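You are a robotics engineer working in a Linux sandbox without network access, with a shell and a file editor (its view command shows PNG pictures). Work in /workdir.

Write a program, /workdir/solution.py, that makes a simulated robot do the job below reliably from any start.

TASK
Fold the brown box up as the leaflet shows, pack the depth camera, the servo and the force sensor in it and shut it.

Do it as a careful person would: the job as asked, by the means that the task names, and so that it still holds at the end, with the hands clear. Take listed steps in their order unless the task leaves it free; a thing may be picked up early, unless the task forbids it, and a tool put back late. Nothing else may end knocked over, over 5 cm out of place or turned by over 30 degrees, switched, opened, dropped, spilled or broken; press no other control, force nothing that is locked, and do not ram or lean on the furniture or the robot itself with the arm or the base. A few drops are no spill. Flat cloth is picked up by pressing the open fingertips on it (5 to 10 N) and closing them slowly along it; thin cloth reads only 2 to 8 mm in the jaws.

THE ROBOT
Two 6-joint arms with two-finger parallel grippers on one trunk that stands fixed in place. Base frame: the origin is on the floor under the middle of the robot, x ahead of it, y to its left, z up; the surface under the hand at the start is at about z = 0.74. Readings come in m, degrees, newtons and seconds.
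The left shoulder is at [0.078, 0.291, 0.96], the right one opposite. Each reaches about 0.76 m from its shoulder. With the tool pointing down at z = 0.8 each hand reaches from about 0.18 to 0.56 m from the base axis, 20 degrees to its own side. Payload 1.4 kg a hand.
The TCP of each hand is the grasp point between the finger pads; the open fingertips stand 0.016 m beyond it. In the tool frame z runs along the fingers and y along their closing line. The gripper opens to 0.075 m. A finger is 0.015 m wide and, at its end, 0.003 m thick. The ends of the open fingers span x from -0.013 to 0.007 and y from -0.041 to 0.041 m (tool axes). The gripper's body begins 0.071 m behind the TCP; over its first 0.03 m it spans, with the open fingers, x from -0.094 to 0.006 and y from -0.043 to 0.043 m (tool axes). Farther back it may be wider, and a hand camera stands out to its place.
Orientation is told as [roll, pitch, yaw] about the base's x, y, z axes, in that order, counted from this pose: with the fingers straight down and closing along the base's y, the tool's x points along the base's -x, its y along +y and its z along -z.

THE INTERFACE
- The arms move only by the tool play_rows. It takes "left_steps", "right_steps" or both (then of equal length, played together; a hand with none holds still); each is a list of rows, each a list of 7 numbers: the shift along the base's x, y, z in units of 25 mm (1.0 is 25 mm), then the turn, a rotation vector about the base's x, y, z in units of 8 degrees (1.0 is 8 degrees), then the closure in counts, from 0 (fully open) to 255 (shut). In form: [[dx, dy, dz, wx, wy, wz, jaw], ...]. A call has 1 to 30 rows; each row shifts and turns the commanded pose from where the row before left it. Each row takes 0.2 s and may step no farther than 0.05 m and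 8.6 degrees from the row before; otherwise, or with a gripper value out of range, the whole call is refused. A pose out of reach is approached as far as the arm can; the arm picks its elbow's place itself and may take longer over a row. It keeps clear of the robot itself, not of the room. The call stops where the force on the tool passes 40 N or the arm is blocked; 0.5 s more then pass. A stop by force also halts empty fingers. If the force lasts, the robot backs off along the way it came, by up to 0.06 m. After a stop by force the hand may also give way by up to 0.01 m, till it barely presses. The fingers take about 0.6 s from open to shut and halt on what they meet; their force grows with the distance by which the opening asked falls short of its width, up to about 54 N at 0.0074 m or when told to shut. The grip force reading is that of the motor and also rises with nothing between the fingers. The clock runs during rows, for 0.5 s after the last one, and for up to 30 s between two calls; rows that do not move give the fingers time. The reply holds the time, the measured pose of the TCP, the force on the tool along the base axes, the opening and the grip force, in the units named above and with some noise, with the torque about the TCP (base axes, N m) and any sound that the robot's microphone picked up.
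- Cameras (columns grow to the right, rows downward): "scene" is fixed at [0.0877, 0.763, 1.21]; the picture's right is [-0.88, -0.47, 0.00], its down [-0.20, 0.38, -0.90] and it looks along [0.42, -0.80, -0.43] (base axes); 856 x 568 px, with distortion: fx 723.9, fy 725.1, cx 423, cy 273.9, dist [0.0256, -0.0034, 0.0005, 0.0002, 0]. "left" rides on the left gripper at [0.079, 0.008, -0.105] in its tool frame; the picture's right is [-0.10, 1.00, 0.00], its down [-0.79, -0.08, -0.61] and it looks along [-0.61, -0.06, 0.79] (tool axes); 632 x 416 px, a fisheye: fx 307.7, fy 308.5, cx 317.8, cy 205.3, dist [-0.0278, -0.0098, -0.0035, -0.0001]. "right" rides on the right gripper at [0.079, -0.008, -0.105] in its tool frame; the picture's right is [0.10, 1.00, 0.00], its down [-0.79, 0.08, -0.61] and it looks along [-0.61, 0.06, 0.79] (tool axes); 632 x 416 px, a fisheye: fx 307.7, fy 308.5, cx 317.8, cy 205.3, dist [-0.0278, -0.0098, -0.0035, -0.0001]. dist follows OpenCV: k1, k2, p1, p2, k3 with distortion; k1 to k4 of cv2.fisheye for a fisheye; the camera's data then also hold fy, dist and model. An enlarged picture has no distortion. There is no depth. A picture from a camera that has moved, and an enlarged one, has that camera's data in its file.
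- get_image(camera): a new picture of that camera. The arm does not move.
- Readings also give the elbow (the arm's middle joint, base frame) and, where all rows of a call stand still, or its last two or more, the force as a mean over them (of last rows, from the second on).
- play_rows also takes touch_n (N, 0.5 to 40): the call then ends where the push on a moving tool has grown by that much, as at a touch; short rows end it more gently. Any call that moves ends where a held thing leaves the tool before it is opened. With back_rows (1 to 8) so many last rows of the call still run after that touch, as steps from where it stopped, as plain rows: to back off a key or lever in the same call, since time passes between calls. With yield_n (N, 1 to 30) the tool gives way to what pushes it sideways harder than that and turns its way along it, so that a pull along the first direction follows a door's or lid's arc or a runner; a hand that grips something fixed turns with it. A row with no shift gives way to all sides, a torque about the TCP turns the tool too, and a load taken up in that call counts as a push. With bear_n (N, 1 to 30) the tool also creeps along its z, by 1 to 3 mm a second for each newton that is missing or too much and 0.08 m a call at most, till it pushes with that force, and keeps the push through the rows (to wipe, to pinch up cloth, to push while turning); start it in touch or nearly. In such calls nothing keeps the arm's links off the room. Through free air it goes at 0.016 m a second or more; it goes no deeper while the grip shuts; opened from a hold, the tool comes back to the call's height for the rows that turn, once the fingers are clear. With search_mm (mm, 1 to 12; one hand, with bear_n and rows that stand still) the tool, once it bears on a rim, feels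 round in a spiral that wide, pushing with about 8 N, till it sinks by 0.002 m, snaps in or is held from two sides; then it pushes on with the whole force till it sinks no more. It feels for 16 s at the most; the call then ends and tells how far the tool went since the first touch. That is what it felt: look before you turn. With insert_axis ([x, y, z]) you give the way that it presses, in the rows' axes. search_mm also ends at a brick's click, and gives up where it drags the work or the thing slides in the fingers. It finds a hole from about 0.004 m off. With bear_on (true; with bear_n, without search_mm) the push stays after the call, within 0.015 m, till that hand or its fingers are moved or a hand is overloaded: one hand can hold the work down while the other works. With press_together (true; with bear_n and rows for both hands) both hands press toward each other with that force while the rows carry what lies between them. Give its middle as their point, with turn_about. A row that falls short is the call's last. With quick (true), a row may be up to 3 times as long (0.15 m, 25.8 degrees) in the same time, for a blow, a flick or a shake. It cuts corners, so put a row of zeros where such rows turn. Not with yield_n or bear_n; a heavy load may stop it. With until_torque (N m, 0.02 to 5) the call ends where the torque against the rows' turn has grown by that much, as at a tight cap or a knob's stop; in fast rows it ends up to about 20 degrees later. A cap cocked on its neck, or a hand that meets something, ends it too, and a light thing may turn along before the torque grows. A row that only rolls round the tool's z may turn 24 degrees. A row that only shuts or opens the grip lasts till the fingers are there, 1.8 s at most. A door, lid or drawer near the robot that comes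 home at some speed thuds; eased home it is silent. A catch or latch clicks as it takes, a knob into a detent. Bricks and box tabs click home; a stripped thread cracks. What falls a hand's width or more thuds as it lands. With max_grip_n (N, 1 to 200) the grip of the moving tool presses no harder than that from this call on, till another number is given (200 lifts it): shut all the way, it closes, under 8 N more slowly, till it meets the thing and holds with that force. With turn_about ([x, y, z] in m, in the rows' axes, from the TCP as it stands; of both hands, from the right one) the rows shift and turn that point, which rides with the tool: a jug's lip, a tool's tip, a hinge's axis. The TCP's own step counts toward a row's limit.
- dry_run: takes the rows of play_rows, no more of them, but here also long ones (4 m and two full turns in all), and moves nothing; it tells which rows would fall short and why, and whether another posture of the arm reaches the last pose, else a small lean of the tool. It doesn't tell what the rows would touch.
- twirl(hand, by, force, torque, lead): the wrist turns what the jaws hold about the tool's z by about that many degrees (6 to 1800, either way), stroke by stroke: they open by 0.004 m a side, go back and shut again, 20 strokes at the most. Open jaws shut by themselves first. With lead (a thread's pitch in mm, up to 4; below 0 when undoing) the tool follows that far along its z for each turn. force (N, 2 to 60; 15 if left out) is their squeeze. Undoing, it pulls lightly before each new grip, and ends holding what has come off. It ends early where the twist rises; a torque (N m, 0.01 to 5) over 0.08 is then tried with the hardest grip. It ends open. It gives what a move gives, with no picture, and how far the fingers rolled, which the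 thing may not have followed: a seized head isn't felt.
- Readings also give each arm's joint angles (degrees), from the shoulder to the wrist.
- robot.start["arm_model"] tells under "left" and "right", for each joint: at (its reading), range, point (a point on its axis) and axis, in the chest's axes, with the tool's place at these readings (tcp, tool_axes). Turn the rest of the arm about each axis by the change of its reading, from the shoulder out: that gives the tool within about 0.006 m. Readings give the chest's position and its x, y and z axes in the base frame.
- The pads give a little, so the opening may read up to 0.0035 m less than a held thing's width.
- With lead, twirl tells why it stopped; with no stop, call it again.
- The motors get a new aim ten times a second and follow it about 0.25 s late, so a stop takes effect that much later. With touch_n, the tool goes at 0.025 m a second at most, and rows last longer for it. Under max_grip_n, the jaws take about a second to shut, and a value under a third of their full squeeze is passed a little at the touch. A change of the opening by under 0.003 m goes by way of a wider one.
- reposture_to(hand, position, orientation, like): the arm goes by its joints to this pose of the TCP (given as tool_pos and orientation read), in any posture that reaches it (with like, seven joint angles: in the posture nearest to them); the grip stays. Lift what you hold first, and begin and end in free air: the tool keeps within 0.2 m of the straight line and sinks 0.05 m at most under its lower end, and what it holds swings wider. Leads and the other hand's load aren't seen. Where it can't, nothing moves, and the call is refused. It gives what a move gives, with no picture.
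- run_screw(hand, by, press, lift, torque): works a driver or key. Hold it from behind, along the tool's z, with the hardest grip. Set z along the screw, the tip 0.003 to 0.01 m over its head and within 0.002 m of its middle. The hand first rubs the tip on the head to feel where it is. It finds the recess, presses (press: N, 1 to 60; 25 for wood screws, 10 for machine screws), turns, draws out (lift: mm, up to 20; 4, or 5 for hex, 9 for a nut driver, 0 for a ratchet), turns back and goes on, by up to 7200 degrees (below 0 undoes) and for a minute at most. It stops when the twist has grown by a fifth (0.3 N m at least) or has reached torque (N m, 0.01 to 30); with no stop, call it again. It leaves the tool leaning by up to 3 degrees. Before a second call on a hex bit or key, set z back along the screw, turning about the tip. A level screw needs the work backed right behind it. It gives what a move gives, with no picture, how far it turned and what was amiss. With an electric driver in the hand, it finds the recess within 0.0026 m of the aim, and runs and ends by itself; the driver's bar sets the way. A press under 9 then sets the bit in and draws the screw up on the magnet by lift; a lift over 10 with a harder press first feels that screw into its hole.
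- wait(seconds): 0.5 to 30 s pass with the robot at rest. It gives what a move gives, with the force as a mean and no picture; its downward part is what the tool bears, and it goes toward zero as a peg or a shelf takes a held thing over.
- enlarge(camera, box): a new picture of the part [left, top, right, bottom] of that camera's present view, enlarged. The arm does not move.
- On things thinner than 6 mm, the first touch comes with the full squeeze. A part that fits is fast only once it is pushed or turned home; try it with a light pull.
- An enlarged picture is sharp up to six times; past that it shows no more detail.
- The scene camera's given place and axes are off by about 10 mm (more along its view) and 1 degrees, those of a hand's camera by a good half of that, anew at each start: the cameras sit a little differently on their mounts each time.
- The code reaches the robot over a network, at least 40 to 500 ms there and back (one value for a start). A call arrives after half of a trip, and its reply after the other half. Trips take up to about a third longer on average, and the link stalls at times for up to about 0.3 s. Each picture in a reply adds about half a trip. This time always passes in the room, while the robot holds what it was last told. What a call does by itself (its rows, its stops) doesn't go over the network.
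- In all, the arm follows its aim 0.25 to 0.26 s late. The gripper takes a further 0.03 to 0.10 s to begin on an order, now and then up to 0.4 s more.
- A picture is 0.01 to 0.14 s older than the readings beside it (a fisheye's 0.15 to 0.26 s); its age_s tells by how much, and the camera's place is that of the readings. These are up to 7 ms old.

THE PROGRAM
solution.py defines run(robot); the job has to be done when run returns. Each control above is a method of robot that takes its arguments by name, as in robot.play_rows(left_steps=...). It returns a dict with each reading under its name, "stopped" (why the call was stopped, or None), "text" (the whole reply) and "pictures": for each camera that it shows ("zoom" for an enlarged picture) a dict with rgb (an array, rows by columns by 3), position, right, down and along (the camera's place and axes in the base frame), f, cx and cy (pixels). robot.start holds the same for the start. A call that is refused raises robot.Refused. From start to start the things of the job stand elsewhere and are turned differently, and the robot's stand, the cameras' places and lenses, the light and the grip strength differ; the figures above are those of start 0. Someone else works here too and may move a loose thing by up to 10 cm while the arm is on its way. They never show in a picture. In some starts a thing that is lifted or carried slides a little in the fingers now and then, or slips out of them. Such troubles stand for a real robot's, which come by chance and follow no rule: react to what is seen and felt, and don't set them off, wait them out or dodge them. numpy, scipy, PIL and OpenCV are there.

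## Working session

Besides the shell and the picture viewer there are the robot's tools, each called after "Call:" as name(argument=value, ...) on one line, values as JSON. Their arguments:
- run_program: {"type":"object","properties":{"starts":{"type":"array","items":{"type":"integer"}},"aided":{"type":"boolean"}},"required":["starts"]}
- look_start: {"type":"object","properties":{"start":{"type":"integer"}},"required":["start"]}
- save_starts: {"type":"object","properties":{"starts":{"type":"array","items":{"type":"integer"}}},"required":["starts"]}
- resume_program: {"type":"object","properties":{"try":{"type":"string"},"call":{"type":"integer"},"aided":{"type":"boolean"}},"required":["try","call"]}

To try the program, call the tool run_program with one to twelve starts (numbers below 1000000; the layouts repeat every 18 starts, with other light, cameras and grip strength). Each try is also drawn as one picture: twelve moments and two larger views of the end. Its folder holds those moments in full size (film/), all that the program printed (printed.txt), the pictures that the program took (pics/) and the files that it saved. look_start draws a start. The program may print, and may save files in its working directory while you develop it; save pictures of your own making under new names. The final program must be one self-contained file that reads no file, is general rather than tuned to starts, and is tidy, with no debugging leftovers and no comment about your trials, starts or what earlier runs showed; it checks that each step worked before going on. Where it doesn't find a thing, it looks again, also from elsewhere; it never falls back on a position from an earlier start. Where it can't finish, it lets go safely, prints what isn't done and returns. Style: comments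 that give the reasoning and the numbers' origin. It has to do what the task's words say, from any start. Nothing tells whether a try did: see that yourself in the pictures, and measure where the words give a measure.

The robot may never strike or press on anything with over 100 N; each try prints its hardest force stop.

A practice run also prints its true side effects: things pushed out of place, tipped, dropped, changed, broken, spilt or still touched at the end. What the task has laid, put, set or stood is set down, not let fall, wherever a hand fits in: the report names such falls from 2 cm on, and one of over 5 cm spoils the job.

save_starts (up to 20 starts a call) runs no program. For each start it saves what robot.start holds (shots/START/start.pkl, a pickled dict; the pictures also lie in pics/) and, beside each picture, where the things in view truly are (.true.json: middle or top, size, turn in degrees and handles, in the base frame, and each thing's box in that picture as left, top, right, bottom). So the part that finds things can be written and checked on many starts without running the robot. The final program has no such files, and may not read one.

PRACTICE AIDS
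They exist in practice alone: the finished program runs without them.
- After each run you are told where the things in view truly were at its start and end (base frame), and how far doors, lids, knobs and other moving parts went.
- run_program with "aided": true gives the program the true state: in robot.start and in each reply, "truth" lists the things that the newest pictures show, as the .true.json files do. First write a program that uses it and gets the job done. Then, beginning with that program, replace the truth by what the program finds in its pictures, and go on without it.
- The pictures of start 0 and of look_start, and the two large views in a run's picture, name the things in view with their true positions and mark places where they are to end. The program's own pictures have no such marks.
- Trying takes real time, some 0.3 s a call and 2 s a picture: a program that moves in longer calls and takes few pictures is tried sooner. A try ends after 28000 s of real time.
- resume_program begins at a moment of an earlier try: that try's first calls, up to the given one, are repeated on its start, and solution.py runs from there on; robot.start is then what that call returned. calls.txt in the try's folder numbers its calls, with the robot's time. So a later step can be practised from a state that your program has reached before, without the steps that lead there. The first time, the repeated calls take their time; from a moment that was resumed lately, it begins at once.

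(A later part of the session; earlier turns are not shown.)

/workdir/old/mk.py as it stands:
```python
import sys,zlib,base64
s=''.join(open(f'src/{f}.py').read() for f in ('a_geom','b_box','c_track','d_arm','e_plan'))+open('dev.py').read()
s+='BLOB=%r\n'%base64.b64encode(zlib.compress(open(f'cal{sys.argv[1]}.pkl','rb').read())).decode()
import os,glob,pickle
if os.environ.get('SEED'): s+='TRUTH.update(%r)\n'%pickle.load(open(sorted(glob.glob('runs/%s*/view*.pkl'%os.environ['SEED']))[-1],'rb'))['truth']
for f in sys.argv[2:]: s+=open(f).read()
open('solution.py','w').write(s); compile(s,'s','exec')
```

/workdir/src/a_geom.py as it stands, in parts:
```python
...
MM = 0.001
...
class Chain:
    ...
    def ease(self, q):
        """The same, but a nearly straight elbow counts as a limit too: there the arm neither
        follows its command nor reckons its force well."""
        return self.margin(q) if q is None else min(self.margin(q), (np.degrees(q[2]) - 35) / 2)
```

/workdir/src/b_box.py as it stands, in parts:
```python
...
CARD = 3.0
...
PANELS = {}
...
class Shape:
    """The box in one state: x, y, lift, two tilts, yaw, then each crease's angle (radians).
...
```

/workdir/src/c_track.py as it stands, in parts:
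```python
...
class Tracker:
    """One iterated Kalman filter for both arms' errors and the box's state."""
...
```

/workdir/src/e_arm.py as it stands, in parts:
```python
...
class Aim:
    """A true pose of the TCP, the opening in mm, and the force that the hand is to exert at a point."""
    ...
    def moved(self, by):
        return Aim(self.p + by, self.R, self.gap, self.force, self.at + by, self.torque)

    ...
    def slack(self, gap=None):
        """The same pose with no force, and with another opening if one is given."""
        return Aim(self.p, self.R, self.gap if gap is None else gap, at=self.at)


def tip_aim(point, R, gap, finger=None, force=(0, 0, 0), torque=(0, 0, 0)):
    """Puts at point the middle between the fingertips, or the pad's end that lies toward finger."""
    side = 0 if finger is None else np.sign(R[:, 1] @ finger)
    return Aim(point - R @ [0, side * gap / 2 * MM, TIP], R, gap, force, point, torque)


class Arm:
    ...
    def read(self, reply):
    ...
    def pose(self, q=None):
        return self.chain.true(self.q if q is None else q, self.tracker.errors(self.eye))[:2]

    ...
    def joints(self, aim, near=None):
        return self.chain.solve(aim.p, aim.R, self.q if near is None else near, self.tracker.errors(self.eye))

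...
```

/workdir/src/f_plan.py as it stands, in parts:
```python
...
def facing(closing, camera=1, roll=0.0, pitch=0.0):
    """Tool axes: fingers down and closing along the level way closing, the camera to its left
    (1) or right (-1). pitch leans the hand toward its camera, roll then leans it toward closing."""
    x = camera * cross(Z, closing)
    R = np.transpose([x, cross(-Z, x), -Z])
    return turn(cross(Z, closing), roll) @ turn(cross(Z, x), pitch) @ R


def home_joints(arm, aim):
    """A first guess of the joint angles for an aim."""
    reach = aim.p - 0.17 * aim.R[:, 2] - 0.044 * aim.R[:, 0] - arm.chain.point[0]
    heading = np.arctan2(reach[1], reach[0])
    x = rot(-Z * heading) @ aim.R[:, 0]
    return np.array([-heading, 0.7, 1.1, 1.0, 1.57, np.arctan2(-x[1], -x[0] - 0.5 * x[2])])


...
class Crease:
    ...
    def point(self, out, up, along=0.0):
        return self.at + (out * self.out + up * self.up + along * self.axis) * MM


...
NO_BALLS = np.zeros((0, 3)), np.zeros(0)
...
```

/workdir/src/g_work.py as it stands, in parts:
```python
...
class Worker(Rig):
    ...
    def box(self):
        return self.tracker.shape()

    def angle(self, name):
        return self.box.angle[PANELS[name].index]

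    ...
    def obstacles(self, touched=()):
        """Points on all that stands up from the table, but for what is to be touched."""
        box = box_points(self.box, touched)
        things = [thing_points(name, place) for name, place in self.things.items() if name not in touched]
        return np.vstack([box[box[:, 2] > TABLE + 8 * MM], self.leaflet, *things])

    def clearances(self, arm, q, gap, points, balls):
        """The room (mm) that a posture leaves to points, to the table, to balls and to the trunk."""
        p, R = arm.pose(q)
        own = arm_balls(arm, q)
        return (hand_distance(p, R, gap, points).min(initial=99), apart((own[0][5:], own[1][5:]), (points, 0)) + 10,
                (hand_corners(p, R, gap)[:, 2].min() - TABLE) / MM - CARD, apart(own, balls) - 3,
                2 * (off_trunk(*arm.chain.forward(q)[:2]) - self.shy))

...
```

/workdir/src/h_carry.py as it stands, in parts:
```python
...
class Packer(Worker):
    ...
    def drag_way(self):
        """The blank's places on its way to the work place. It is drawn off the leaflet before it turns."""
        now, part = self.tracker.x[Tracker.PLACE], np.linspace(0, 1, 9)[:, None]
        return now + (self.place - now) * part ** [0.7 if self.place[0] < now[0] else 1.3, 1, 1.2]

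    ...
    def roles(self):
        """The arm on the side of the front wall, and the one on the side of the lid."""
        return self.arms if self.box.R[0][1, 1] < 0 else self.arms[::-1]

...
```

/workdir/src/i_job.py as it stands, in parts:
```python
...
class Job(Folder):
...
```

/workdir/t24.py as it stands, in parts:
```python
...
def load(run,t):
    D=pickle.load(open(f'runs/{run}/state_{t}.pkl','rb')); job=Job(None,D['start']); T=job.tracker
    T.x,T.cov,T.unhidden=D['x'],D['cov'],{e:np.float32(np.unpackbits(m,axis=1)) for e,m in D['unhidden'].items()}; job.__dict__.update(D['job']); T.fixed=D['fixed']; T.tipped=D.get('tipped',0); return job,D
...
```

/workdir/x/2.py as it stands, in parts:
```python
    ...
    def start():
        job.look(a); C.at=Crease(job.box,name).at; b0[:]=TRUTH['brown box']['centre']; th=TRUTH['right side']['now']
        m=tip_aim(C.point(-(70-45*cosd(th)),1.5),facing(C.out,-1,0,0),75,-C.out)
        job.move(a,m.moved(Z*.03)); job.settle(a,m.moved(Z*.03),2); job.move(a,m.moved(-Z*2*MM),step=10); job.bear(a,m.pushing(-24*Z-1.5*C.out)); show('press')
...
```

```bash
cd /workdir; cat fake.py; cat mk.py; cat ct; (time python3 fake.py 11) 2>&1 | tail -20
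```

```text
# kinematic dry test of solution.py (dev build) with stubbed vision and ideal outcomes.  fake.py START...
import sys,pickle,json,glob,os,time,numpy as np
from scipy.spatial.transform import Rotation as Rot
def layout(s):
    T={}
    for f in glob.glob(f'/workdir/shots/{s}/pics/*.true.json'):
        t=json.load(open(f))
        for x in (t if isinstance(t,list) else t['things']): T[x['name']]=x
    return T
def one(s):
    st=pickle.load(open(f'/workdir/shots/{s}/start.pkl','rb')); T=layout(s)
    os.makedirs(f'/workdir/runs/fk_{s}',exist_ok=True); os.chdir(f'/workdir/runs/fk_{s}'); M={}; exec(compile(open('/workdir/solution.py').read(),'solution.py','exec'),M)
    W=dict(hold=None); M['print']=lambda *a,**k:k and print(*a,**k)
    class R:
        class Refused(Exception): pass
        def __init__(s): s.start=dict(st); s.r=dict(s.start,text='',stopped=None); del s.r['pictures']; s.K={n:M['Chain'](st['arm_model'][n],st['chest position']) for n in('left','right')}
        def wait(s,seconds): s.r['clock']+=seconds+.3; return s.r
        def get_image(s,camera): return dict(pictures=st['pictures'],text='',stopped=None)
        def dry_run(s,**k): return dict(text='')
        def play_rows(s,**k):
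            for n in s.K:
                for r in k.get(n+'_steps',[]):
                    r=np.array(r); assert np.linalg.norm(r[:3])<=2 and np.linalg.norm(r[3:6])<=1.075 and 0<=r[6]<=255,r
                    p,O,q=W.get('c'+n) or (s.r[n+'_tool_pos'],Rot.from_euler('xyz',s.r[n+'_orientation'],degrees=True),np.radians(s.r[n+'_joint angles'])[[0,1,3,4,5,6]])
                    p=p+r[:3]*.025; O=Rot.from_rotvec(r[3:6]*8,degrees=True)*O; A=O.as_matrix()@M['DOWN']; K=s.K[n]; q1=K.solve(p,A,q); gap=max(W.get(n,0),.075*(1-r[6]/255))
                    if K.margin(q1)<0: M['log']('LIMIT',n,None if q1 is None else np.degrees(q1).round())
                    if M['off_trunk'](p,A)<-15: M['log']('TRUNK',n,M['off_trunk'](p,A))
                    q=q if q1 is None else q1; W['c'+n]=p,O,q; tip=min((p+A@[0,k*gap/2,.016] for k in(1,-1)),key=lambda t:t[2]); F=np.zeros(3)
                    if tip[2]<.742:
                        ax,pt=K.forward(q)[2:]; Jc=np.cross(ax,tip-pt).T; C=Jc/M['Arm'].STIFFNESS@Jc.T; F[2]=(.742-tip[2])/C[2,2]
                        if gap>.005: F[:2]=-W.get('F',F*0)[:2]; F[2]-=C[2,:2]@F[:2]/C[2,2]
                        q=q+Jc.T@F/M['Arm'].STIFFNESS; p,A=K.forward(q)[:2]
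                    s.r.update({n+'_tool_pos':p,n+'_orientation':Rot.from_matrix(A@M['DOWN']).as_euler('xyz',degrees=True),n+'_finger_gap':gap,n+'_contact_force':F if tip[2]<.76 else np.array([0,0,24]),n+'_joint angles':np.insert(np.degrees(q),2,0)})
            s.r['clock']+=.8+.2*len(k.get('left_steps') or k['right_steps']); return s.r
    J,Tr=M['Job'],M['Tracker']; pl=lambda t:np.r_[t['centre'][:2],np.radians(t['yaw'])]
    def survey(self):
        self.tracker.x[Tr.PLACE]=b=pl(T['brown box']); self.things={n:pl(T[n]) if n in T else np.array([.4,(-.35,.38,.28)[i],0]) for i,n in enumerate(M['THINGS'])}
        f=f'/workdir/shots/{s}/room.pkl'
        self.leaflet,self.edge=pickle.load(open(f,'rb'))[:2] if os.path.exists(f) else (np.zeros((0,3)),(np.array([1.,0]),b[0]-.2))
        if os.path.exists(f): self.things=pickle.load(open(f,'rb'))[2]
    J.survey=survey; J.view=lambda self,arm:None; Tr.follow=lambda self,*v:True; J.look_round=lambda self:self.park(*self.arms)
    def see_thing(self,view,name,near):
        if W.get('to') is not None and W['hold']: self.things[name]=W['to'](self.box)[[0,1,3]]; W.update(to=None,hold=None,left=0,right=0)
        else: W['hold']=name; W.update(left=M['THINGS'][name][0][1]*.002,right=M['THINGS'][name][0][1]*.002)
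    J.see_thing=see_thing
    def after(name,f,pre=None):
        old=getattr(J,name)
        def new(self,*a,**k):
            if pre: pre(self,*a)
            r=old(self,*a,**k); f(self,r,*a); return r
        setattr(J,name,new)
    after('choose',lambda self,r,plan,*a:W.update(to=r.settings[2]) if 'carry' in plan.__qualname__ else None)
    after('drag',lambda self,r:self.tracker.x.__setitem__(Tr.PLACE,self.place))
    after('push_ear',lambda self,r,n,to:self.tracker.guess(n,89,1))
    after('roll_over',lambda self,r:[self.tracker.guess(n,a,1) for n,a in M['LATCHED'].items()] and self.latch())
    after('latch',lambda self,r:self.tracker.fix(M['LATCHED']))
    after('raise_back',lambda self,r:W.update(left=0,right=0),lambda self:W.update({self.roles()[0].name:.008}))
    after('rock',lambda self,r:W.update(left=0,right=0),lambda self:W.update({self.roles()[0].name:.003}))
    after('shut',lambda self,r:self.tracker.guess('lid',90,1))
    oldb=J.bite
    def bite(self,name,to):
        a=self.angle(name)
        try: oldb(self,name,to)
        except M['Trouble'] as e:
            if 'no posture' in str(e): raise
        self.tracker.guess(name,a+22 if a<40 else {'flap':60}.get(name,82 if name[0]=='side' else 90),1)
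        if name=='top': self.tracker.guess('inner',0,1)
    J.bite=bite
    old=J.move; J.move=lambda self,arm,*a,**k:(W.update(F=a[-1].force),old(self,arm,*a,**k))[1]
    r=R(); t=time.time(); M['run'](r); L=open('log.txt').read().split('\n')
    print(s,'clock %d cpu %d'%(r.r['clock'],time.time()-t),'LIMIT',sum('LIMIT' in l for l in L),'TRUNK',sum('TRUNK' in l for l in L),'aside',sum('SET_AS' in l for l in L),*[l[:200] for l in L if 'TROUBLE' in l][:1],*[l[:200] for l in L if 'EXC' in l],flush=True)
for s in sys.argv[1:]: one(s)
# mk.py final | mk.py [LAST] | mk.py LAST RUN_startN CLOCK [RUN_startN CLOCK ...]  (dev build; stops before stage LAST; resumes from the saved state that fits)
import sys,zlib,base64,glob,pickle,os
s=''.join(open(f).read() for f in sorted(glob.glob('src/*.py'))); a=sys.argv[1:]
if a[:1]!=['final']:
    st={}
    for run,t in zip(a[1::2],a[2::2]):
        raw=open(f'runs/{run}/state_{t}.pkl','rb').read(); c=pickle.loads(raw)['clock']; st[c]=base64.b64encode(zlib.compress(raw)).decode()
        print(run,'resume call',[l.split()[0] for l in open(f'runs/{run}/calls.txt') if l[0].isdigit() and float(l.split()[1])<=c+.12][-1])
    s+=open('dev.py').read()+'STATE,LAST=%r,%r\n'%(st,a[0] if a else 'end')
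    if os.environ.get('X'): s+=open(os.environ['X']).read()
open('solution.py','w').write(s); compile(s,'s','exec')
#!/usr/bin/env python3
# ct RUN: per start the rest angles after each try of each crease
import sys,glob,re
for f in sorted(glob.glob(f'/workdir/runs/{sys.argv[1]}*/log.txt')):
    out=[];key=None;last=None
    for l in open(f):
        w=l.split()
        if not w[0].isdigit(): continue
        if w[1]=='TROUBLE': out.append('!T%s '%w[0]); key=None
        elif w[1] in('EXC','DONE'): out.append(' '+' '.join(w[:6]))
        elif w[1]=='TEXT':
            if 'limit at' in l: out.append('*')
        elif w[1].isupper() and w[1] not in('STAGE','PLACE'):
            m=re.match(r' *\d+ (BITE|LIFT|PUSH_EAR|SQUARE_SIDE) \[?([a-z ]+?) ?(-?1\])? ?(?:\d*|None)$',l.strip())
            key=(''.join(x[0] for x in m.group(2).split())+'+-'['-' in m.group(3)] if m.group(3) else m.group(2)[:2]) if m else None
            name=('sq' if w[1][:2]=='SQ' else '')+key if m else w[1].lower().replace('set_aside','aside')[:7]
            out.append((',' if name==last and m else ' '+name+':'*bool(m))+'L'*(w[1]=='LIFT')); last=name; out.append(''); cur=len(out)-1
        elif w[1]=='look' and key:
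            m=re.search(re.escape(' '+key)+r'=(-?\d+)(?:/(-?\d+)(\??)(!?))?',l)
            if m: out[cur]=m.group(1)+('/'+m.group(2) if m.group(4) else '')
            if key=='to':
                m2=re.search(r' in=(-?\d+)(?:/(-?\d+))?',l)
                if m and m2: out[cur]='%d'%(int(m.group(1))+int(m2.group(1)))+('/%s+%s'%(m.group(2),m2.group(2)) if m.group(2) else '')
    print(f.split('/')[-2][9:],''.join(out).replace(' survey',''))
11 clock 1004 cpu 34 LIMIT 0 TRUNK 0 aside 1  999 TROUBLE rock OutOfReach('no posture reaches the work') [alone new choose] 1004 EXC pack the depth camera Trouble('it did not work') [run:2354 contents:2248 step:2158]

real	0m36.816s
user	0m32.659s
sys	0m0.185s
```

```bash
cd /workdir; grep -n -E "ROCK|choose|PLACE|TROUBLE|STAGE" runs/fk_11/log.txt | tail -32 | cut -c1-200; cat t24.py; ls runs/fk_11 | tail -12; cat src/e_arm.py
```

```text
1:   0 STAGE find_all 0
3:   0 STAGE sides 0
145: 246 STAGE ears 246.6
217: 413 STAGE front_wall 413.6
269: 534 STAGE inner_wall 534.4
310: 611 STAGE back_wall 611.1
334: 679 STAGE wings 680
336: 679 ROCK
509: 999 ROCK
510: 999 TROUBLE rock OutOfReach('no posture reaches the work') [alone new choose]
513:1004 ROCK
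514:1004 TROUBLE rock OutOfReach('no posture reaches the work') [alone new choose]
516:1004 ROCK
517:1004 TROUBLE rock OutOfReach('no posture reaches the work') [alone new choose]
519:1004 ROCK
520:1004 TROUBLE rock OutOfReach('no posture reaches the work') [alone new choose]
522:1004 STAGE contents 1004.6
523:1004 ROCK
524:1004 TROUBLE rock OutOfReach('no posture reaches the work') [alone new choose]
526:1004 ROCK
527:1004 TROUBLE rock OutOfReach('no posture reaches the work') [alone new choose]
529:1004 ROCK
530:1004 TROUBLE rock OutOfReach('no posture reaches the work') [alone new choose]
532:1004 ROCK
533:1004 TROUBLE rock OutOfReach('no posture reaches the work') [alone new choose]
535:1004 ROCK
536:1004 TROUBLE rock OutOfReach('no posture reaches the work') [alone new choose]
538:1004 ROCK
539:1004 TROUBLE rock OutOfReach('no posture reaches the work') [alone new choose]
541:1004 ROCK
542:1004 TROUBLE rock OutOfReach('no posture reaches the work') [alone new choose]
exec(open('off.py').read())
def load(run,t):
    D=pickle.load(open(f'runs/{run}/state_{t}.pkl','rb')); job=Job(None,D['start']); T=job.tracker
    T.x,T.cov,T.unhidden=D['x'],D['cov'],{e:np.float32(np.unpackbits(m,axis=1)) for e,m in D['unhidden'].items()}; job.__dict__.update(D['job']); T.fixed=D['fixed']; T.tipped=D.get('tipped',0); return job,D
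if __name__=='__main__':
  for run,t,n in (('072_start98',2566,173),('072_start100',1626,132),('072_start93',1615,None),('072_start90',1889,None)):
    job,D=load(run,t); import re
    n=n or int(re.findall(r'%d +look (\d+)'%t,open(f'runs/{run}/log.txt').read())[-1])
    arm=job.arms[1]; arm.q=pickle.load(open(f'runs/{run}/view{n:03d}.pkl','rb'))['args'][2]; job.arms[0].q=loose_joints(job.arms[0],job.parking(job.arms[0]))
    way=job.route(arm,job.parking(arm)); P=job.obstacles(); print(run,len(way))
    for q in [arm.q]+[w[0] for w in way[:9]]:
        p,R=arm.pose(q); print(job.box.local(p+R[:,2]*TIP).round(),(R[:,2]@job.box.R[0]).round(2),(R[:,0]@job.box.R[0]).round(2),np.round(job.clearances(arm,q,75,P,job.other_balls(arm))),round(hand_distance(p,R,75,P).min()))
state_902.pkl
state_925.pkl
state_926.pkl
state_929.pkl
state_930.pkl
state_931.pkl
state_956.pkl
state_971.pkl
state_972.pkl
state_976.pkl
state_978.pkl
state_999.pkl


# ---------------------------------------------------------------- moving
class Trouble(Exception):
    """A step could not be done."""


class OutOfReach(Trouble):
    """No posture fits a plan."""


class Aim:
    """A true pose of the TCP, the opening in mm, and the force that the hand is to exert at a point."""

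    def __init__(self, p, R, gap, force=(0, 0, 0), at=None, torque=(0, 0, 0)):
        self.p, self.R, self.gap = np.asarray(p, float), R, gap
        self.force, self.torque = np.asarray(force, float), np.asarray(torque, float)
        self.at = self.p + R[:, 2] * TIP if at is None else at

    def moved(self, by):
        return Aim(self.p + by, self.R, self.gap, self.force, self.at + by, self.torque)

    def pushing(self, force):
        return Aim(self.p, self.R, self.gap, force, self.at, self.torque)

    def slack(self, gap=None):
        """The same pose with no force, and with another opening if one is given."""
        return Aim(self.p, self.R, self.gap if gap is None else gap, at=self.at)


def tip_aim(point, R, gap, finger=None, force=(0, 0, 0), torque=(0, 0, 0)):
    """Puts at point the middle between the fingertips, or the pad's end that lies toward finger."""
    side = 0 if finger is None else np.sign(R[:, 1] @ finger)
    return Aim(point - R @ [0, side * gap / 2 * MM, TIP], R, gap, force, point, torque)


class Arm:
    STIFFNESS = np.array([300, 380, 380, 15, 11, 11])     # of the joints, N m per radian

    def __init__(self, name, eye, tracker):
        self.name, self.eye, self.tracker, self.chain = name, eye, tracker, tracker.chains[eye]
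        self.side = 1 - 2 * eye
        self.lead = np.zeros(6)        # by which the command must lead the joints in free air
        self.boost = 0                 # N by which it must be told to press harder than is wanted
        self.pressing, self.spots = False, None     # whether it bears on the box, and where it pins it

    def read(self, reply):
        name = self.name
        self.read_p = np.array(reply[name + '_tool_pos'])
        self.read_R = Rotation.from_euler('xyz', reply[name + '_orientation'], degrees=True).as_matrix() @ DOWN
        joints = np.radians(reply[name + '_joint angles'])[Chain.JOINTS]
        q = self.chain.solve(self.read_p, self.read_R, joints)
        self.q = joints if q is None else q
        self.force = np.array(reply.get(name + '_mean force', reply[name + '_contact_force']))
        self.torque = np.array(reply[name + '_ft_torque'])
        self.gap, self.grip = reply[name + '_finger_gap'] / MM, reply[name + '_finger_force']

    def resync(self):
        """After a stop the robot goes on from where the hand is."""
        self.told_p, self.told_R, self.told_q = self.read_p, self.read_R, self.q

    def pose(self, q=None):
        return self.chain.true(self.q if q is None else q, self.tracker.errors(self.eye))[:2]

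    def tip(self, finger=None):
        p, R = self.pose()
        side = 0 if finger is None else np.sign(R[:, 1] @ finger)
        return p + R @ [0, side * self.gap / 2 * MM, TIP]

    def joints(self, aim, near=None):
        return self.chain.solve(aim.p, aim.R, self.q if near is None else near, self.tracker.errors(self.eye))

    def strain(self, q, aim):
        """How far the command must lead the soft joints for the hand to exert the aim's force."""
        axes, points = self.chain.forward(q)[2:]
        return (axes * (cross(aim.at - points, aim.force) + aim.torque)).sum(1) / self.STIFFNESS

    def boosted(self, aim):
        """The arm's big joints press harder by boost. It acts at the wrist, which needs none."""
        more, wrist = -Z * self.boost, aim.p + aim.R @ [-0.044, 0, -0.2]
        return Aim(aim.p, aim.R, aim.gap, aim.force + more, aim.at, aim.torque + cross(wrist - aim.at, more))

    def bearing(self, aim):
        """An aim that presses down, at the height where the hand now rests."""
        return self.boosted(aim.moved(Z * (self.pose()[0] - aim.p)))

    def keep_up(self, press):
        """Corrects the boost by the force as read. That lags for the joints' friction, so it isn't trusted all the way."""
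        self.boost = max(self.boost + np.clip(0.6 * (press - self.force[2]), -7, 4), -press / 2)

    def rows(self, way, step, swing):
        """Rows through a way of (joint angles, opening)."""
        rows = []
        for q, gap in way:
            q = np.clip(q, *(self.chain.range + [0.005, -0.005]).T)
            p, R = self.chain.forward(q)[:2]
            shift, spin = p - self.told_p, np.degrees(rotvec(R @ self.told_R.T))
            count = int(max(norm(shift) / (step * MM), norm(spin) / swing)) + 1
            for k in range(1, count + 1):
                now = self.told_gap + (gap - self.told_gap) * k / count
                rows.append([*shift / count / 0.025, *spin / count / 8, np.clip(255 * (1 - now / OPEN), 0, 255)])
            self.told_p, self.told_R, self.told_q, self.told_gap = p, R, q, gap
        return np.array(rows).tolist()


class Rig:
    """Both arms and their cameras."""

    def __init__(self, robot, start):
        self.robot, self.clicks, self.still = robot, 0, True
        self.struck = False            # whether the last rows were stopped by a force
        self.shy = 0                   # mm more to keep from the trunk, if the robot balks at a way
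        names = ('left', 'right')
        self.tracker = Tracker([Chain(start['arm_model'][n], start['chest position']) for n in names], [])
        self.arms = [Arm(name, eye, self.tracker) for eye, name in enumerate(names)]
        self.take(start)
        for arm in self.arms:
            arm.resync()
            arm.told_gap = OPEN
            picture = start['pictures'][arm.name]
            axes = Rotation.from_matrix(np.transpose([picture[k] for k in ('right', 'down', 'along')]))
            self.tracker.mounts.append((arm.read_R.T @ (picture['position'] - arm.read_p),
                                        arm.read_R.T @ axes.as_matrix()))

    def take(self, reply):
        for arm in self.arms:
            arm.read(reply)
        self.clicks += reply.get('text', '').count('click')
        return reply

    def wait(self, seconds):
        self.take(self.robot.wait(seconds=seconds))
        self.still = True

    def rest(self):
        """The arm creeps on for a second after its last row, and a picture is 0.2 s old."""
        if not self.still:
            self.wait(0.5)

    def play(self, ways, step=40, swing=8, **options):
        """Plays ways of joint angles for one or both arms. False if it was cut short."""
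        rows = {arm: arm.rows(way, step, swing) for arm, way in ways.items()}
        count, self.still = max(map(len, rows.values())), False
        for own in rows.values():
            own += [[0] * 6 + own[-1][6:]] * (count - len(own))
        for first in range(0, count, 30):
            steps = {arm.name + '_steps': own[first:first + 30] for arm, own in rows.items()}
            reply = self.take(self.robot.play_rows(**steps, **options))
            self.struck = 'force' in (reply['stopped'] or '')
            if reply['stopped'] or 'out of reach' in reply['text']:
                for arm in ways:
                    arm.resync()
                self.shy = min(self.shy + 4 * ("robot's body" in reply['text']), 12)
                return False
        return True

    def way(self, arm, aims):
        way, q = [], arm.q
        for aim in aims:
            q = arm.joints(aim, q)
            if arm.chain.margin(q) < -5:
                raise OutOfReach(f'the {arm.name} arm cannot reach its place')
            way.append((q + arm.strain(q, aim) + arm.lead, aim.gap))
        return way

    def move(self, arm, *aims, **options):
        return self.play({arm: self.way(arm, aims)}, **options)

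    def leave(self, arm, *aims):
        """Takes a hand away from the work, leaning if need be. If that is stopped, it goes on, or it would drag the box."""
        for _ in range(2):
            postures = [loose_joints(arm, aim, arm.q) for aim in aims]
            if self.play({arm: [(q + arm.strain(q, aim), aim.gap) for q, aim in zip(postures, aims)]}, step=10):
                break
            aims = [aim for aim in aims[:-1] if aim.at[2] > arm.tip()[2] - 0.03 and not aim.force.any()] + [aims[-1]]

    def settle(self, arm, aim, within=1.5):
        """Makes up for the joints' friction and for a light load. A full correction would overshoot."""
        q = loose_joints(arm, aim, arm.q)
        strain = arm.strain(q, aim)
        for _ in range(3):
            self.rest()
            arm.lead = arm.lead + 0.7 * (arm.told_q - strain - arm.q - arm.lead)
            if norm(arm.pose()[0] - aim.p) < within * MM:
                break
            self.play({arm: [(q + strain + arm.lead, aim.gap)]})

    def jaws(self, arm, gap, **options):
        self.play({arm: [(arm.told_q, gap)]}, **options)

    def bear(self, arm, aim):
        """Presses down with the aim's force on whatever the fingertips meet there. Slack in the
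        joints makes the height uncertain, so it is taken from the readings, as is the force.
        The fingertips must have met it before the force is put on, or they would slide off their place."""
        press, arm.boost, height = -aim.force[2], 0, np.inf
        for depth in (2, 5, 8, 11):
            self.move(arm, aim.slack().moved(-Z * depth * MM), step=12)
            sunk, height = height - arm.pose()[0][2], arm.pose()[0][2]
            if arm.force[2] > 5 or (sunk < 1.5 * MM and depth > 5):
                break
        for _ in range(4):
            height = arm.pose()[0][2]
            self.move(arm, arm.bearing(aim), step=8)
            if height - arm.pose()[0][2] < 2 * MM:
                arm.keep_up(press)
            if arm.force[2] > 0.85 * press:
                break
        if arm.force[2] < 0.3 * press:
            raise OutOfReach(f'the {arm.name} hand does not come to bear on the box')

    def picture(self, arm):
        return self.robot.get_image(camera=arm.name)['pictures'][arm.name]
```

```bash
cd /workdir; cat dev.py; sed -n 95,169p src/a_geom.py
```

```text
# ======== development helpers (not part of the final program)
import pickle,zlib,base64,sys,time,traceback
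LOG=open('log.txt','w'); TRUTH={}; DEV=dict(clock=0,n=0,job=None)
NAMES={'front wall':'front','wall top':'top','inner wall':'inner','back wall':'back','lid':'lid','lid flap':'flap'}
for _s,_n in ((1,'right'),(-1,'left')):
    for _a,_b in (('side','side'),('front ear','front ear'),('back ear','back ear'),('lid wing','wing')): NAMES[_n+' '+_a]=(_b,_s)
def _r(x):
    if isinstance(x,(float,np.floating)): return '%g'%round(float(x),1)
    if isinstance(x,(tuple,list,np.ndarray)): return '['+' '.join(_r(y) for y in x)+']'
    return getattr(x,'name',None) or ('f' if callable(x) else str(x))
def log(*a): print('%4d'%DEV['clock'],*[_r(x) for x in a],file=LOG,flush=True)
def tag(n): return n[:2] if isinstance(n,str) else ''.join(w[0] for w in n[0].split())+'+-'[n[1]<0]
def wrap(cls,name):
    def deco(f):
        old=getattr(cls,name); setattr(cls,name,lambda self,*a,**k:f(old,self,*a,**k))
    return deco
def true_angles(): return ' '.join('%s=%.0f'%(tag(n),TRUTH[k]['now']) for k,n in NAMES.items() if k in TRUTH and abs(TRUTH[k]['now']-TRUTH[k].get('was',0))>1.5)
@wrap(Rig,'take')
def _(old,self,reply):
    for t in TRUTH.values(): t['old']=1; t['was']=t.get('now')
    for t in reply.get('truth',[]):
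        k=t['name'].replace('brown box ',''); TRUTH[k]=dict(t,old=0,was=TRUTH.get(k,{}).get('now',0))
    if 'clock' not in reply: return reply
    DEV['clock']=reply['clock']; DEV['reply']=reply
    extra=[l[:200] for l in reply.get('text','').split('\n') if l and not l.startswith(('left_','right_','clock','chest','stops so far','stopped in','left joints allow','right joints allow','picture'))]
    if reply.get('stopped') or (extra and not reply.get('pictures')): log('TEXT',reply.get('stopped'),extra)
    return old(self,reply)
@wrap(Rig,'play')
def _(old,self,ways,*a,**k):
    r=old(self,ways,*a,**k); f=sys._getframe(2)
    while f.f_code.co_name in('move','jaws','<lambda>','_'): f=f.f_back
    log('   .',f.f_code.co_name,*[x for m in ways for x in (m.name[0],self.box.local(m.tip(),'back' if self.tracker.tipped else 'base').round(),m.force.round(),'g',m.gap,round(m.grip))],true_angles()); return r
@wrap(Arm,'resync')
def _(old,self):
    if hasattr(self,'told_p'): log('  resync',self,sys._getframe(2).f_code.co_name,(self.read_p-self.told_p)*1e3,np.degrees(norm(rotvec(self.read_R@self.told_R.T))))
    old(self)
@wrap(Rig,'picture')
def _(old,self,arm):
    reply=self.take(self.robot.get_image(camera=arm.name)); P=reply['pictures'][arm.name]; DEV['n']+=1; P['n']=DEV['n']; return P
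@wrap(View,'__init__')
def _(old,self,*a): old(self,*a); self.args=a
@wrap(Tracker,'follow')
def _(old,self,*views):
    view=views[-1]; x,cov=self.x.copy(),self.cov.copy(); ok=old(self,*views); y=self.x if ok else view.last[0]; n=view.args[1]['n']; S=Shape(y[self.BOX],self.tipped)
    pickle.dump(dict(args=view.args,more=[v.args for v in views[:-1]],x=x,cov=cov,tipped=self.tipped,truth=TRUTH),open('view%03d.pkl'%n,'wb')); s=''
    for k,nm in NAMES.items():
        a=S.angle[PANELS[nm].index]; t=TRUTH.get(k); c=self.crease(nm); off=t and not t['old'] and abs(t['now']-a)>3
        if off or np.sqrt(cov[c,c])>.06 or abs(y[c]-x[c])>.04: s+=' %s=%.0f'%(tag(nm),a)+('/%.0f%s'%(t['now'],'?'*t['old']+'!'*bool(off)) if t else '')
    b=TRUTH.get('brown box'); e=np.r_[(S.t[0][:2]-b['centre'][:2])*1e3,(np.degrees(y[self.PLACE][2])-b['yaw']+180)%360-180].round() if b else ''
    log('  look',n,'LR'[view.eye],','.join('%d/%d'%(v.last[2][v.last[3]].sum(),v.last[3].sum()) for v in views)+('' if ok else ' FAIL')+' T'*self.tipped+(' z%.0f'%(1e3*b['centre'][2]-741) if b and b['centre'][2]>.745 else ''),(y[self.PLACE]*[1e3,1e3,57.3]).round(),e,s); return ok
@wrap(Map,'find_thing')
def _(old,self,name):
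    p=old(self,name); t=TRUTH.get(name)
    if len(self.views)==1: pickle.dump(dict(args=self.views[0].args,x=DEV['job'].tracker.x,cov=DEV['job'].tracker.cov,truth=TRUTH),open('view%03d.pkl'%self.views[0].args[1]['n'],'wb'))
    log('  thing',DEV['n'],name,'%.2f'%self.score,None if p is None else (p*[1e3,1e3,57.3]).round(),'' if p is None or not t else np.r_[(p[:2]-t['centre'][:2])*1e3,(np.degrees(p[2])-t['yaw']+90)%180-90].round()); return p
@wrap(Worker,'choose')
def _(old,self,plan,*a,**k):
    t=time.process_time(); r=old(self,plan,*a,**k); log('  use',plan.__qualname__.split('.')[1],r.arm,r.settings,self.rated,'%.0fs'%(time.process_time()-t)); return r
for _n in 'survey lay drag rock set_aside pack bite push_ear square_side raise_front crease_top roll_over latch raise_back shut tuck_flap press_again recover'.split():
    @wrap(Job,_n)
    def _(old,self,*a,**k):
        log(old.__name__.upper(),*a); save(self)
        try: return old(self,*a,**k)
        except Exception as e: log('TROUBLE',old.__name__,repr(e),[f.name for f in traceback.extract_tb(e.__traceback__) if f.name not in('_','<lambda>')][1:]); raise
KEEP='casts leaflet edge things place on_lid folding clicks'.split()
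def save(job):
    T=job.tracker; pickle.dump(dict(stage=DEV['stage'],start=DEV['start'],x=T.x,cov=T.cov,fixed=T.fixed,tipped=T.tipped,unhidden={e:np.packbits(m>0,axis=1) for e,m in T.unhidden.items()},job={k:getattr(job,k) for k in KEEP if hasattr(job,k)},truth=TRUTH,arms=[(a.told_gap,a.pressing,a.spots) for a in job.arms],clock=DEV['clock']),open('state_%d.pkl'%DEV['clock'],'wb'))
def experiment(job): pass
def run(robot):
    FIRST='find_all'
    if STATE:
        D=pickle.loads(zlib.decompress(base64.b64decode(STATE[min(STATE,key=lambda c,t=robot.wait(seconds=.5)['clock']:abs(c+1-t))]))); FIRST=D['stage']; job=Job(robot,D['start']); T=job.tracker
        T.x,T.cov,T.unhidden=D['x'],D['cov'],{e:np.float32(m if m.shape[1]>200 else np.unpackbits(m,axis=1)) for e,m in D['unhidden'].items()}; job.__dict__.update(D['job']); T.fixed=D.get('fixed',LATCHED if job.clicks else {}); TRUTH.update(D['truth']); T.tipped=D.get('tipped',0)
        job.wait(.5)
        for a,d in zip(job.arms,D['arms']): a.told_gap,a.pressing,a.spots=(*d,None)[:3]; a.resync()
        start=D['start']
    else:
        job=Job(robot,robot.start); start=dict(robot.start,pictures={k:{a:b for a,b in P.items() if a!='rgb'} for k,P in robot.start['pictures'].items()})
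    DEV['job']=job; names='find_all sides ears front_wall inner_wall back_wall wings contents lid end'.split()
    try:
        DEV.update(stage=FIRST,start=start)
        if experiment(job): return
        for n in names[names.index(FIRST):]:
            T=job.tracker; log('STAGE',n,float(DEV['clock']))
            DEV.update(stage=n,start=start); save(job)
            if n==LAST: break
            getattr(job,n)()
            if n=='find_all': log('edge',job.edge[0]*100,job.edge[1]*1e3)
        if LAST=='end': job.let_go(); job.park(*job.arms); log('DONE')
    except Exception as e: log('EXC',getattr(job,'undone',''),repr(e),['%s:%d'%(f.name,f.lineno) for f in traceback.extract_tb(e.__traceback__) if f.name not in('_','<lambda>')][-4:])
    def rays(self, pixels):
        off = (pixels - self.c) / self.f
        seen = r = np.minimum(norm(off), 1.15)
        for _ in range(8):
            r = seen / self.stretch(r)
        angle = (r if self.fisheye else np.arctan(r))[..., None]
        return np.concatenate([unit(off) * np.sin(angle), np.cos(angle)], -1)


class Chain:
    """An arm's kinematics from robot.start['arm_model'], and a model of their errors.

    The errors are 6 joint offsets, 6 of the arm's foot, the sag of 5 joints for each metre
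    of the gripper's lever, and 6 of the camera's mount. USUAL and SPREAD are their size for
    this make of arm; their values are found anew from pictures of the blank.
    """

    JOINTS = [0, 1, 3, 4, 5, 6]    # the third of the seven readings is no joint
    USUAL = np.r_[0, 0.003, 0.003, 0, 0, 0, 0, 0, -0.002, 0.002, -0.015, 0, 0.019, 0.008, 0.04, 0.03, 0.01, [0] * 6]
    SPREAD = np.r_[0.014, 0.006, 0.006, [0.035] * 3, 0.01, 0.002, 0.003, 0.003, 0.004, 0.003,
                   0.006, 0.008, 0.02, 0.025, 0.02, [0.006] * 3, [0.009] * 3]

    def __init__(self, model, chest):
        self.at = np.radians(model['at'])[self.JOINTS]
        self.range = np.radians(model['range'])[self.JOINTS]
        self.point = np.array(model['point'])[self.JOINTS] + chest
        self.axis = unit(np.array(model['axis'])[self.JOINTS])
        self.tcp = np.array(model['tcp']) + chest
        self.axes = Rotation.from_matrix(np.array(model['tool_axes']).T).as_matrix()

    def forward(self, q):
        """TCP, tool axes, joint axes and joint points as the readings would tell them."""
        R, t, axes, points = np.eye(3), np.zeros(3), [], []
        for axis, point, angle in zip(self.axis, self.point, q - self.at):
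            axes.append(R @ axis)
            points.append(R @ point + t)
            R = R @ rot(axis * angle)
            t = points[-1] - R @ point
        return R @ self.tcp + t, R @ self.axes, np.array(axes), np.array(points)

    @staticmethod
    def levers(p, R, axes, points):
        """The lever of the gripper's weight about each joint."""
        return cross(p + R @ [-0.035, 0, -0.1] - points, axes)[:, 2]

    def true(self, q, err):
        """The same as forward, with the errors put in."""
        sag = self.levers(*self.forward(q)) * np.r_[0, err[12:17]]
        p, R, axes, points = self.forward(q + err[:6] + sag)
        foot = rot(err[9:12])
        return points[0] + foot @ (p - points[0]) + err[6:9], foot @ R, axes, points

    def solve(self, p, R, q, err=None):
        """Joint angles near q for a pose: a read one, or with err a true one. None if there are none."""
        weight = np.array([1, 1, 1, 0.2, 0.2, 0.2])
        for _ in range(40):
            p1, R1, axes, points = self.forward(q) if err is None else self.true(q, err)
            miss = np.r_[p - p1, cv2.Rodrigues(R @ R1.T)[0][:, 0]] * weight
            if np.abs(miss).max() < 2e-5:
                return q
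            J = np.hstack([cross(axes, p1 - points), axes]).T * weight[:, None]
            step = np.linalg.solve(J.T @ J + 1e-5 * np.eye(6), J.T @ miss)
            q = q + step * min(1, 0.4 / np.abs(step).max())
        return None

    def margin(self, q):
        """Degrees left to the nearest joint limit."""
        if q is None:
            return -90.0
        return np.degrees(min((q - self.range[:, 0]).min(), (self.range[:, 1] - q).min()))

    def ease(self, q):
        """The same, but a nearly straight elbow counts as a limit too: there the arm neither
        follows its command nor reckons its force well."""
        return self.margin(q) if q is None else min(self.margin(q), (np.degrees(q[2]) - 35) / 2)
```

```bash
cd /workdir; cat > t28.py <<'E'
exec(open('t24.py').read().split("if __name__")[0])
import sys
run,t=sys.argv[1:3]
job,D=load(run,t); self=job; arm=self.roles()[0]; box=self.box
print(arm.name,self.tracker.x[Tracker.PLACE],self.place,box.tipped,self.on_lid,self.angle('back'),self.angle('lid'),np.degrees(arm.chain.range).round().T)
def plan(box, side, pitch, camera=-1):
    held = []
    for part, place in zip(np.linspace(0, 1, 9), self.drag_way()):
        state = box.state.copy()
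        state[[0, 1, 5]], state[2] = place, state[2] + 4 * MM * (0 < part < 1)
        shape = Shape(state, box.tipped + (self.on_lid - box.tipped) * part)
        held.append(tip_aim(shape.point(('side', side), [116 * side, 5, CARD / 2]), shape.R[0] @ facing(X, camera, 0, pitch), 0))
    take, leave = held[0].slack(30), held[-1].slack(30)
    return [take.moved(-0.06 * take.R[:, 2]), take, *held[1:], leave.moved(-0.06 * leave.R[:, 2])]
P=self.obstacles(list(PANELS))
for side in (1,-1):
  for pitch in (10,20,30,40):
    aims=plan(box,side,pitch); aims = aims[:-1:len(aims) // 8 + 1] + aims[-1:]
    q=home_joints(arm,aims[0]); out=[]
    print(side,pitch,'home',np.degrees(q).round())
    for a in aims:
        q1=arm.joints(a,q)
        if q1 is None: print('   none'); continue
        q=q1; print('   ',np.degrees(q).round(),round(arm.chain.ease(q)),np.round(self.clearances(arm,q,a.gap,P,NO_BALLS)))
E
python3 t28.py fk_11 999 | head -80; grep -E "use rock" runs/fk_*/log.txt; cat off.py | head -20
```

```text
right [ 0.41 -0.07  0.  ] [ 0.41 -0.07  0.  ] 1 0 45.0 0.0 [[-148.  -88.    2.  -88.    2. -118.]
 [ 173.  118.  175.   88.  178.  118.]]
1 10 home [-45.  40.  63.  57.  90.  63.]
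   none
   none
   none
   none
    [ 31.  67.  42.  68.  86. 301.] -183 [ 99. 286.  82. 997. 525.]
    [ 28.  58.  48.  69.  81. 298.] -180 [ 99. 312. 135. 997. 627.]
1 20 home [-43.  40.  63.  57.  90.  58.]
   none
   none
   none
    [ 32.  71.  33.  74.  87. 302.] -184 [ 99. 277.  92. 997. 557.]
    [ 28.  59.  57.  56.  77. 299.] -181 [ 99. 308.  89. 997. 531.]
    [ 24.  51.  63.  58.  71. 295.] -177 [ 99. 331. 139. 997. 627.]
1 30 home [-40.  40.  63.  57.  90.  56.]
   none
   none
   none
    [ 29.  60.  52.  61.  78. 300.] -182 [ 99. 306. 100. 997. 566.]
    [ 25.  54.  68.  47.  68. 297.] -179 [ 99. 315.  91. 997. 521.]
    [ 19.  47.  73.  50.  62. 292.] -174 [ 99. 328. 129. 997. 627.]
1 40 home [-37.  40.  63.  57.  90.  55.]
   none
   none
    [ 30.  63.  46.  65.  79. 301.] -183 [ 99. 301. 109. 997. 595.]
    [ 26.  55.  64.  50.  69. 298.] -180 [ 99. 321. 103. 997. 557.]
    [ 21.  51.  76.  39.  58. 295.] -177 [ 99. 308.  84. 997. 507.]
    [ 14.  45.  80.  43.  51. 288.] -170 [ 99. 317. 111. 997. 577.]
-1 10 home [-60.  40.  63.  57.  90.  44.]
   none
    [ 57.  64.  54.  87. 105. 330.] -212 [ 99. 176.  77. 997. 137.]
    [ 54.  50.  76.  68. 100. 325.] -207 [ 99. 218.  81. 997. 144.]
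    [ 50.  40.  92.  52.  94. 320.] -202 [ 99. 258.  83. 997. 163.]
    [ 46.  33. 106.  38.  86. 316.] -198 [ 99. 294.  82. 997. 156.]
    [ 42.  22. 109.  42.  82. 313.] -195 [ 99. 337. 135. 997. 259.]
-1 20 home [-58.  40.  63.  57.  90.  41.]
    [ 58.  67.  34. 101. 102. 330.] -212 [ 99. 219. 135. 997. 258.]
    [ 55.  53.  70.  73. 100. 326.] -208 [ 99. 212.  88. 997. 162.]
    [ 51.  42.  88.  57.  94. 322.] -204 [ 99. 253.  92. 997. 188.]
    [ 47.  33. 103.  42.  87. 317.] -199 [ 99. 291.  92. 997. 189.]
    [ 42.  27. 115.  28.  79. 313.] -195 [ 99. 306.  89. 997. 163.]
    [ 37.  16. 119.  33.  74. 309.] -191 [ 99. 305. 139. 997. 260.]
-1 30 home [-56.  40.  63.  57.  90.  39.]
    [ 55.  50.  60.  82.  98. 326.] -208 [ 99. 260. 150. 997. 259.]
    [ 53.  44.  82.  61.  95. 323.] -205 [ 99. 247.  98. 997. 208.]
    [ 48.  34.  98.  46.  88. 318.] -200 [ 99. 287. 101. 997. 216.]
    [ 44.  27. 112.  32.  80. 314.] -196 [ 99. 322. 100. 997. 198.]
    [ 38.  23. 123.  18.  71. 311.] -193 [ 99. 279.  91. 997. 152.]
    [ 30.  12. 127.  24.  64. 304.] -186 [ 99. 272. 129. 997. 260.]
-1 40 home [-52.  40.  63.  57.  90.  39.]
    [ 52.  38.  77.  69.  92. 322.] -204 [ 99. 300. 161. 997. 259.]
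    [ 50.  36.  94.  50.  89. 320.] -202 [ 99. 280. 108. 997. 238.]
    [ 45.  28. 108.  36.  81. 316.] -198 [ 99. 318. 109. 997. 227.]
    [ 40.  22. 120.  22.  72. 312.] -194 [ 99. 296. 103. 997. 189.]
    [ 33.  21. 130.   8.  62. 309.] -191 [ 99. 251.  84. 997. 139.]
    [ 24.  11. 134.  16.  54. 300.] -182 [ 89. 235. 111. 997. 209.]
runs/fk_11/log.txt: 679   use rock right [-1 40] [1 19.4 84.1] 0s
runs/fk_17/log.txt: 670   use rock left [1 40] [1 19.5 84.1] 0s
runs/fk_17/log.txt: 989   use rock left [1 40] [1 19.5 84.1] 0s
runs/fk_4/log.txt: 678   use rock left [1 40] [1 19.5 61.4] 0s
runs/fk_4/log.txt: 997   use rock left [1 40] [1 19.5 61.4] 0s
runs/fk_8/log.txt: 688   use rock left [1 40] [1 16.4 69] 0s
runs/fk_8/log.txt: 911   use rock left [1 40] [1 16.4 99] 0s
runs/fk_8/log.txt:1033   use rock left [1 40] [1 19.5 69] 0s
# offline helpers
import pickle,sys,time,glob,json
for f in sorted(glob.glob('/workdir/src/*.py')): exec(compile(open(f).read(),f,'exec'))
np.set_printoptions(precision=2,suppress=True,linewidth=200)
NAMES={'front wall':'front','wall top':'top','inner wall':'inner','back wall':'back','lid':'lid','lid flap':'flap'}
for _s,_n in ((1,'right'),(-1,'left')):
    for _a,_b in (('side','side'),('front ear','front ear'),('back ear','back ear'),('lid wing','wing')): NAMES[_n+' '+_a]=(_b,_s)
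def true_state(T):
    b=T['brown box']; x=np.zeros(5+len(PANELS)); x[:2]=b['centre'][:2]; x[5]=np.radians(b['yaw'])
    for k,n in NAMES.items():
        if k in T: x[5+PANELS[n].index]=np.radians(T[k]['now'])
    return x
def draw(T,v,x,found=None,keep0=None,text=''):
    im=np.uint8(np.clip(v.rgb[...,::-1]*(1-.3*(1-v.free[...,None])*[0,1,1]),0,255)).copy(); keep,at=T.expect(v,x)[:2]
    ok=set(keep0[found]) if found is not None else set()
    for k,p in zip(keep,at): cv2.circle(im,tuple(np.int32(p*4)),4,(0,255,0) if k in ok else (255,0,255),-1,shift=2)
    cv2.putText(im,text,(4,18),0,.6,(0,255,255),2); return im
def sheet(ims,cols=3,f='v/a.jpg',w=None):
    ims=[cv2.resize(i,(w,w*i.shape[0]//i.shape[1]),interpolation=cv2.INTER_AREA) if w else i for i in ims]
    while len(ims)%cols: ims.append(ims[0]*0)
```

```bash
cd /workdir; cat > t29.py <<'E'
exec(open('t24.py').read().split("if __name__")[0])
for s in (0,4,11):
    st=pickle.load(open(f'shots/{s}/start.pkl','rb')); job=Job(None,st)
    for arm in job.arms:
        print(s,arm.name,arm.chain.axis.round(2).tolist(),np.degrees(arm.q).round(),np.degrees(home_joints(arm,Aim(*arm.pose(),75))).round(),np.degrees(arm.chain.range).round().T.tolist())
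E
python3 t29.py
```

```text
0 left [[0.0, 0.0, -1.0], [0.45, 0.89, 0.0], [0.45, 0.89, 0.0], [0.45, 0.89, 0.0], [0.89, -0.45, 0.01], [-0.01, -0.0, 1.0]] [27.  9. 84. 86. 90. 26.] [27. 40. 63. 57. 90. 27.] [[-148.0, -88.0, 2.0, -88.0, 2.0, -118.0], [173.0, 118.0, 175.0, 88.0, 178.0, 118.0]]
0 right [[0.0, 0.0, 1.0], [0.41, 0.91, 0.0], [0.41, 0.91, 0.0], [0.41, 0.91, 0.0], [-0.91, 0.41, 0.01], [-0.01, -0.0, -1.0]] [-24.   5.  96.  79.  90. -24.] [25. 40. 63. 57. 90. 24.] [[-148.0, -88.0, 2.0, -88.0, 2.0, -118.0], [173.0, 118.0, 175.0, 88.0, 178.0, 118.0]]
4 left [[0.0, 0.0, -1.0], [0.58, 0.81, 0.0], [0.58, 0.81, 0.0], [0.58, 0.81, 0.0], [0.81, -0.58, 0.01], [-0.01, 0.0, 1.0]] [36. 24. 82. 74. 90. 35.] [36. 40. 63. 57. 90. 35.] [[-148.0, -88.0, 2.0, -88.0, 2.0, -118.0], [173.0, 118.0, 175.0, 88.0, 178.0, 118.0]]
4 right [[0.0, 0.0, 1.0], [-0.48, 0.88, 0.0], [-0.48, 0.88, 0.0], [-0.48, 0.88, 0.0], [-0.88, -0.48, -0.01], [0.0, 0.01, -1.0]] [29. 12. 84. 83. 90. 28.] [-29.  40.  63.  57.  90. -29.] [[-148.0, -88.0, 2.0, -88.0, 2.0, -118.0], [173.0, 118.0, 175.0, 88.0, 178.0, 118.0]]
11 left [[0.0, 0.0, -1.0], [0.52, 0.86, 0.0], [0.52, 0.86, 0.0], [0.52, 0.86, 0.0], [0.86, -0.52, 0.01], [-0.01, -0.0, 1.0]] [31. 16. 93. 71. 90. 31.] [31. 40. 63. 57. 90. 31.] [[-148.0, -88.0, 2.0, -88.0, 2.0, -118.0], [173.0, 118.0, 175.0, 88.0, 178.0, 118.0]]
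11 right [[0.0, 0.0, 1.0], [-0.54, 0.84, 0.0], [-0.54, 0.84, 0.0], [-0.54, 0.84, 0.0], [-0.84, -0.54, -0.01], [0.0, 0.01, -1.0]] [33. 18. 84. 77. 90. 32.] [-33.  40.  63.  57.  90. -32.] [[-148.0, -88.0, 2.0, -88.0, 2.0, -118.0], [173.0, 118.0, 175.0, 88.0, 178.0, 118.0]]
```

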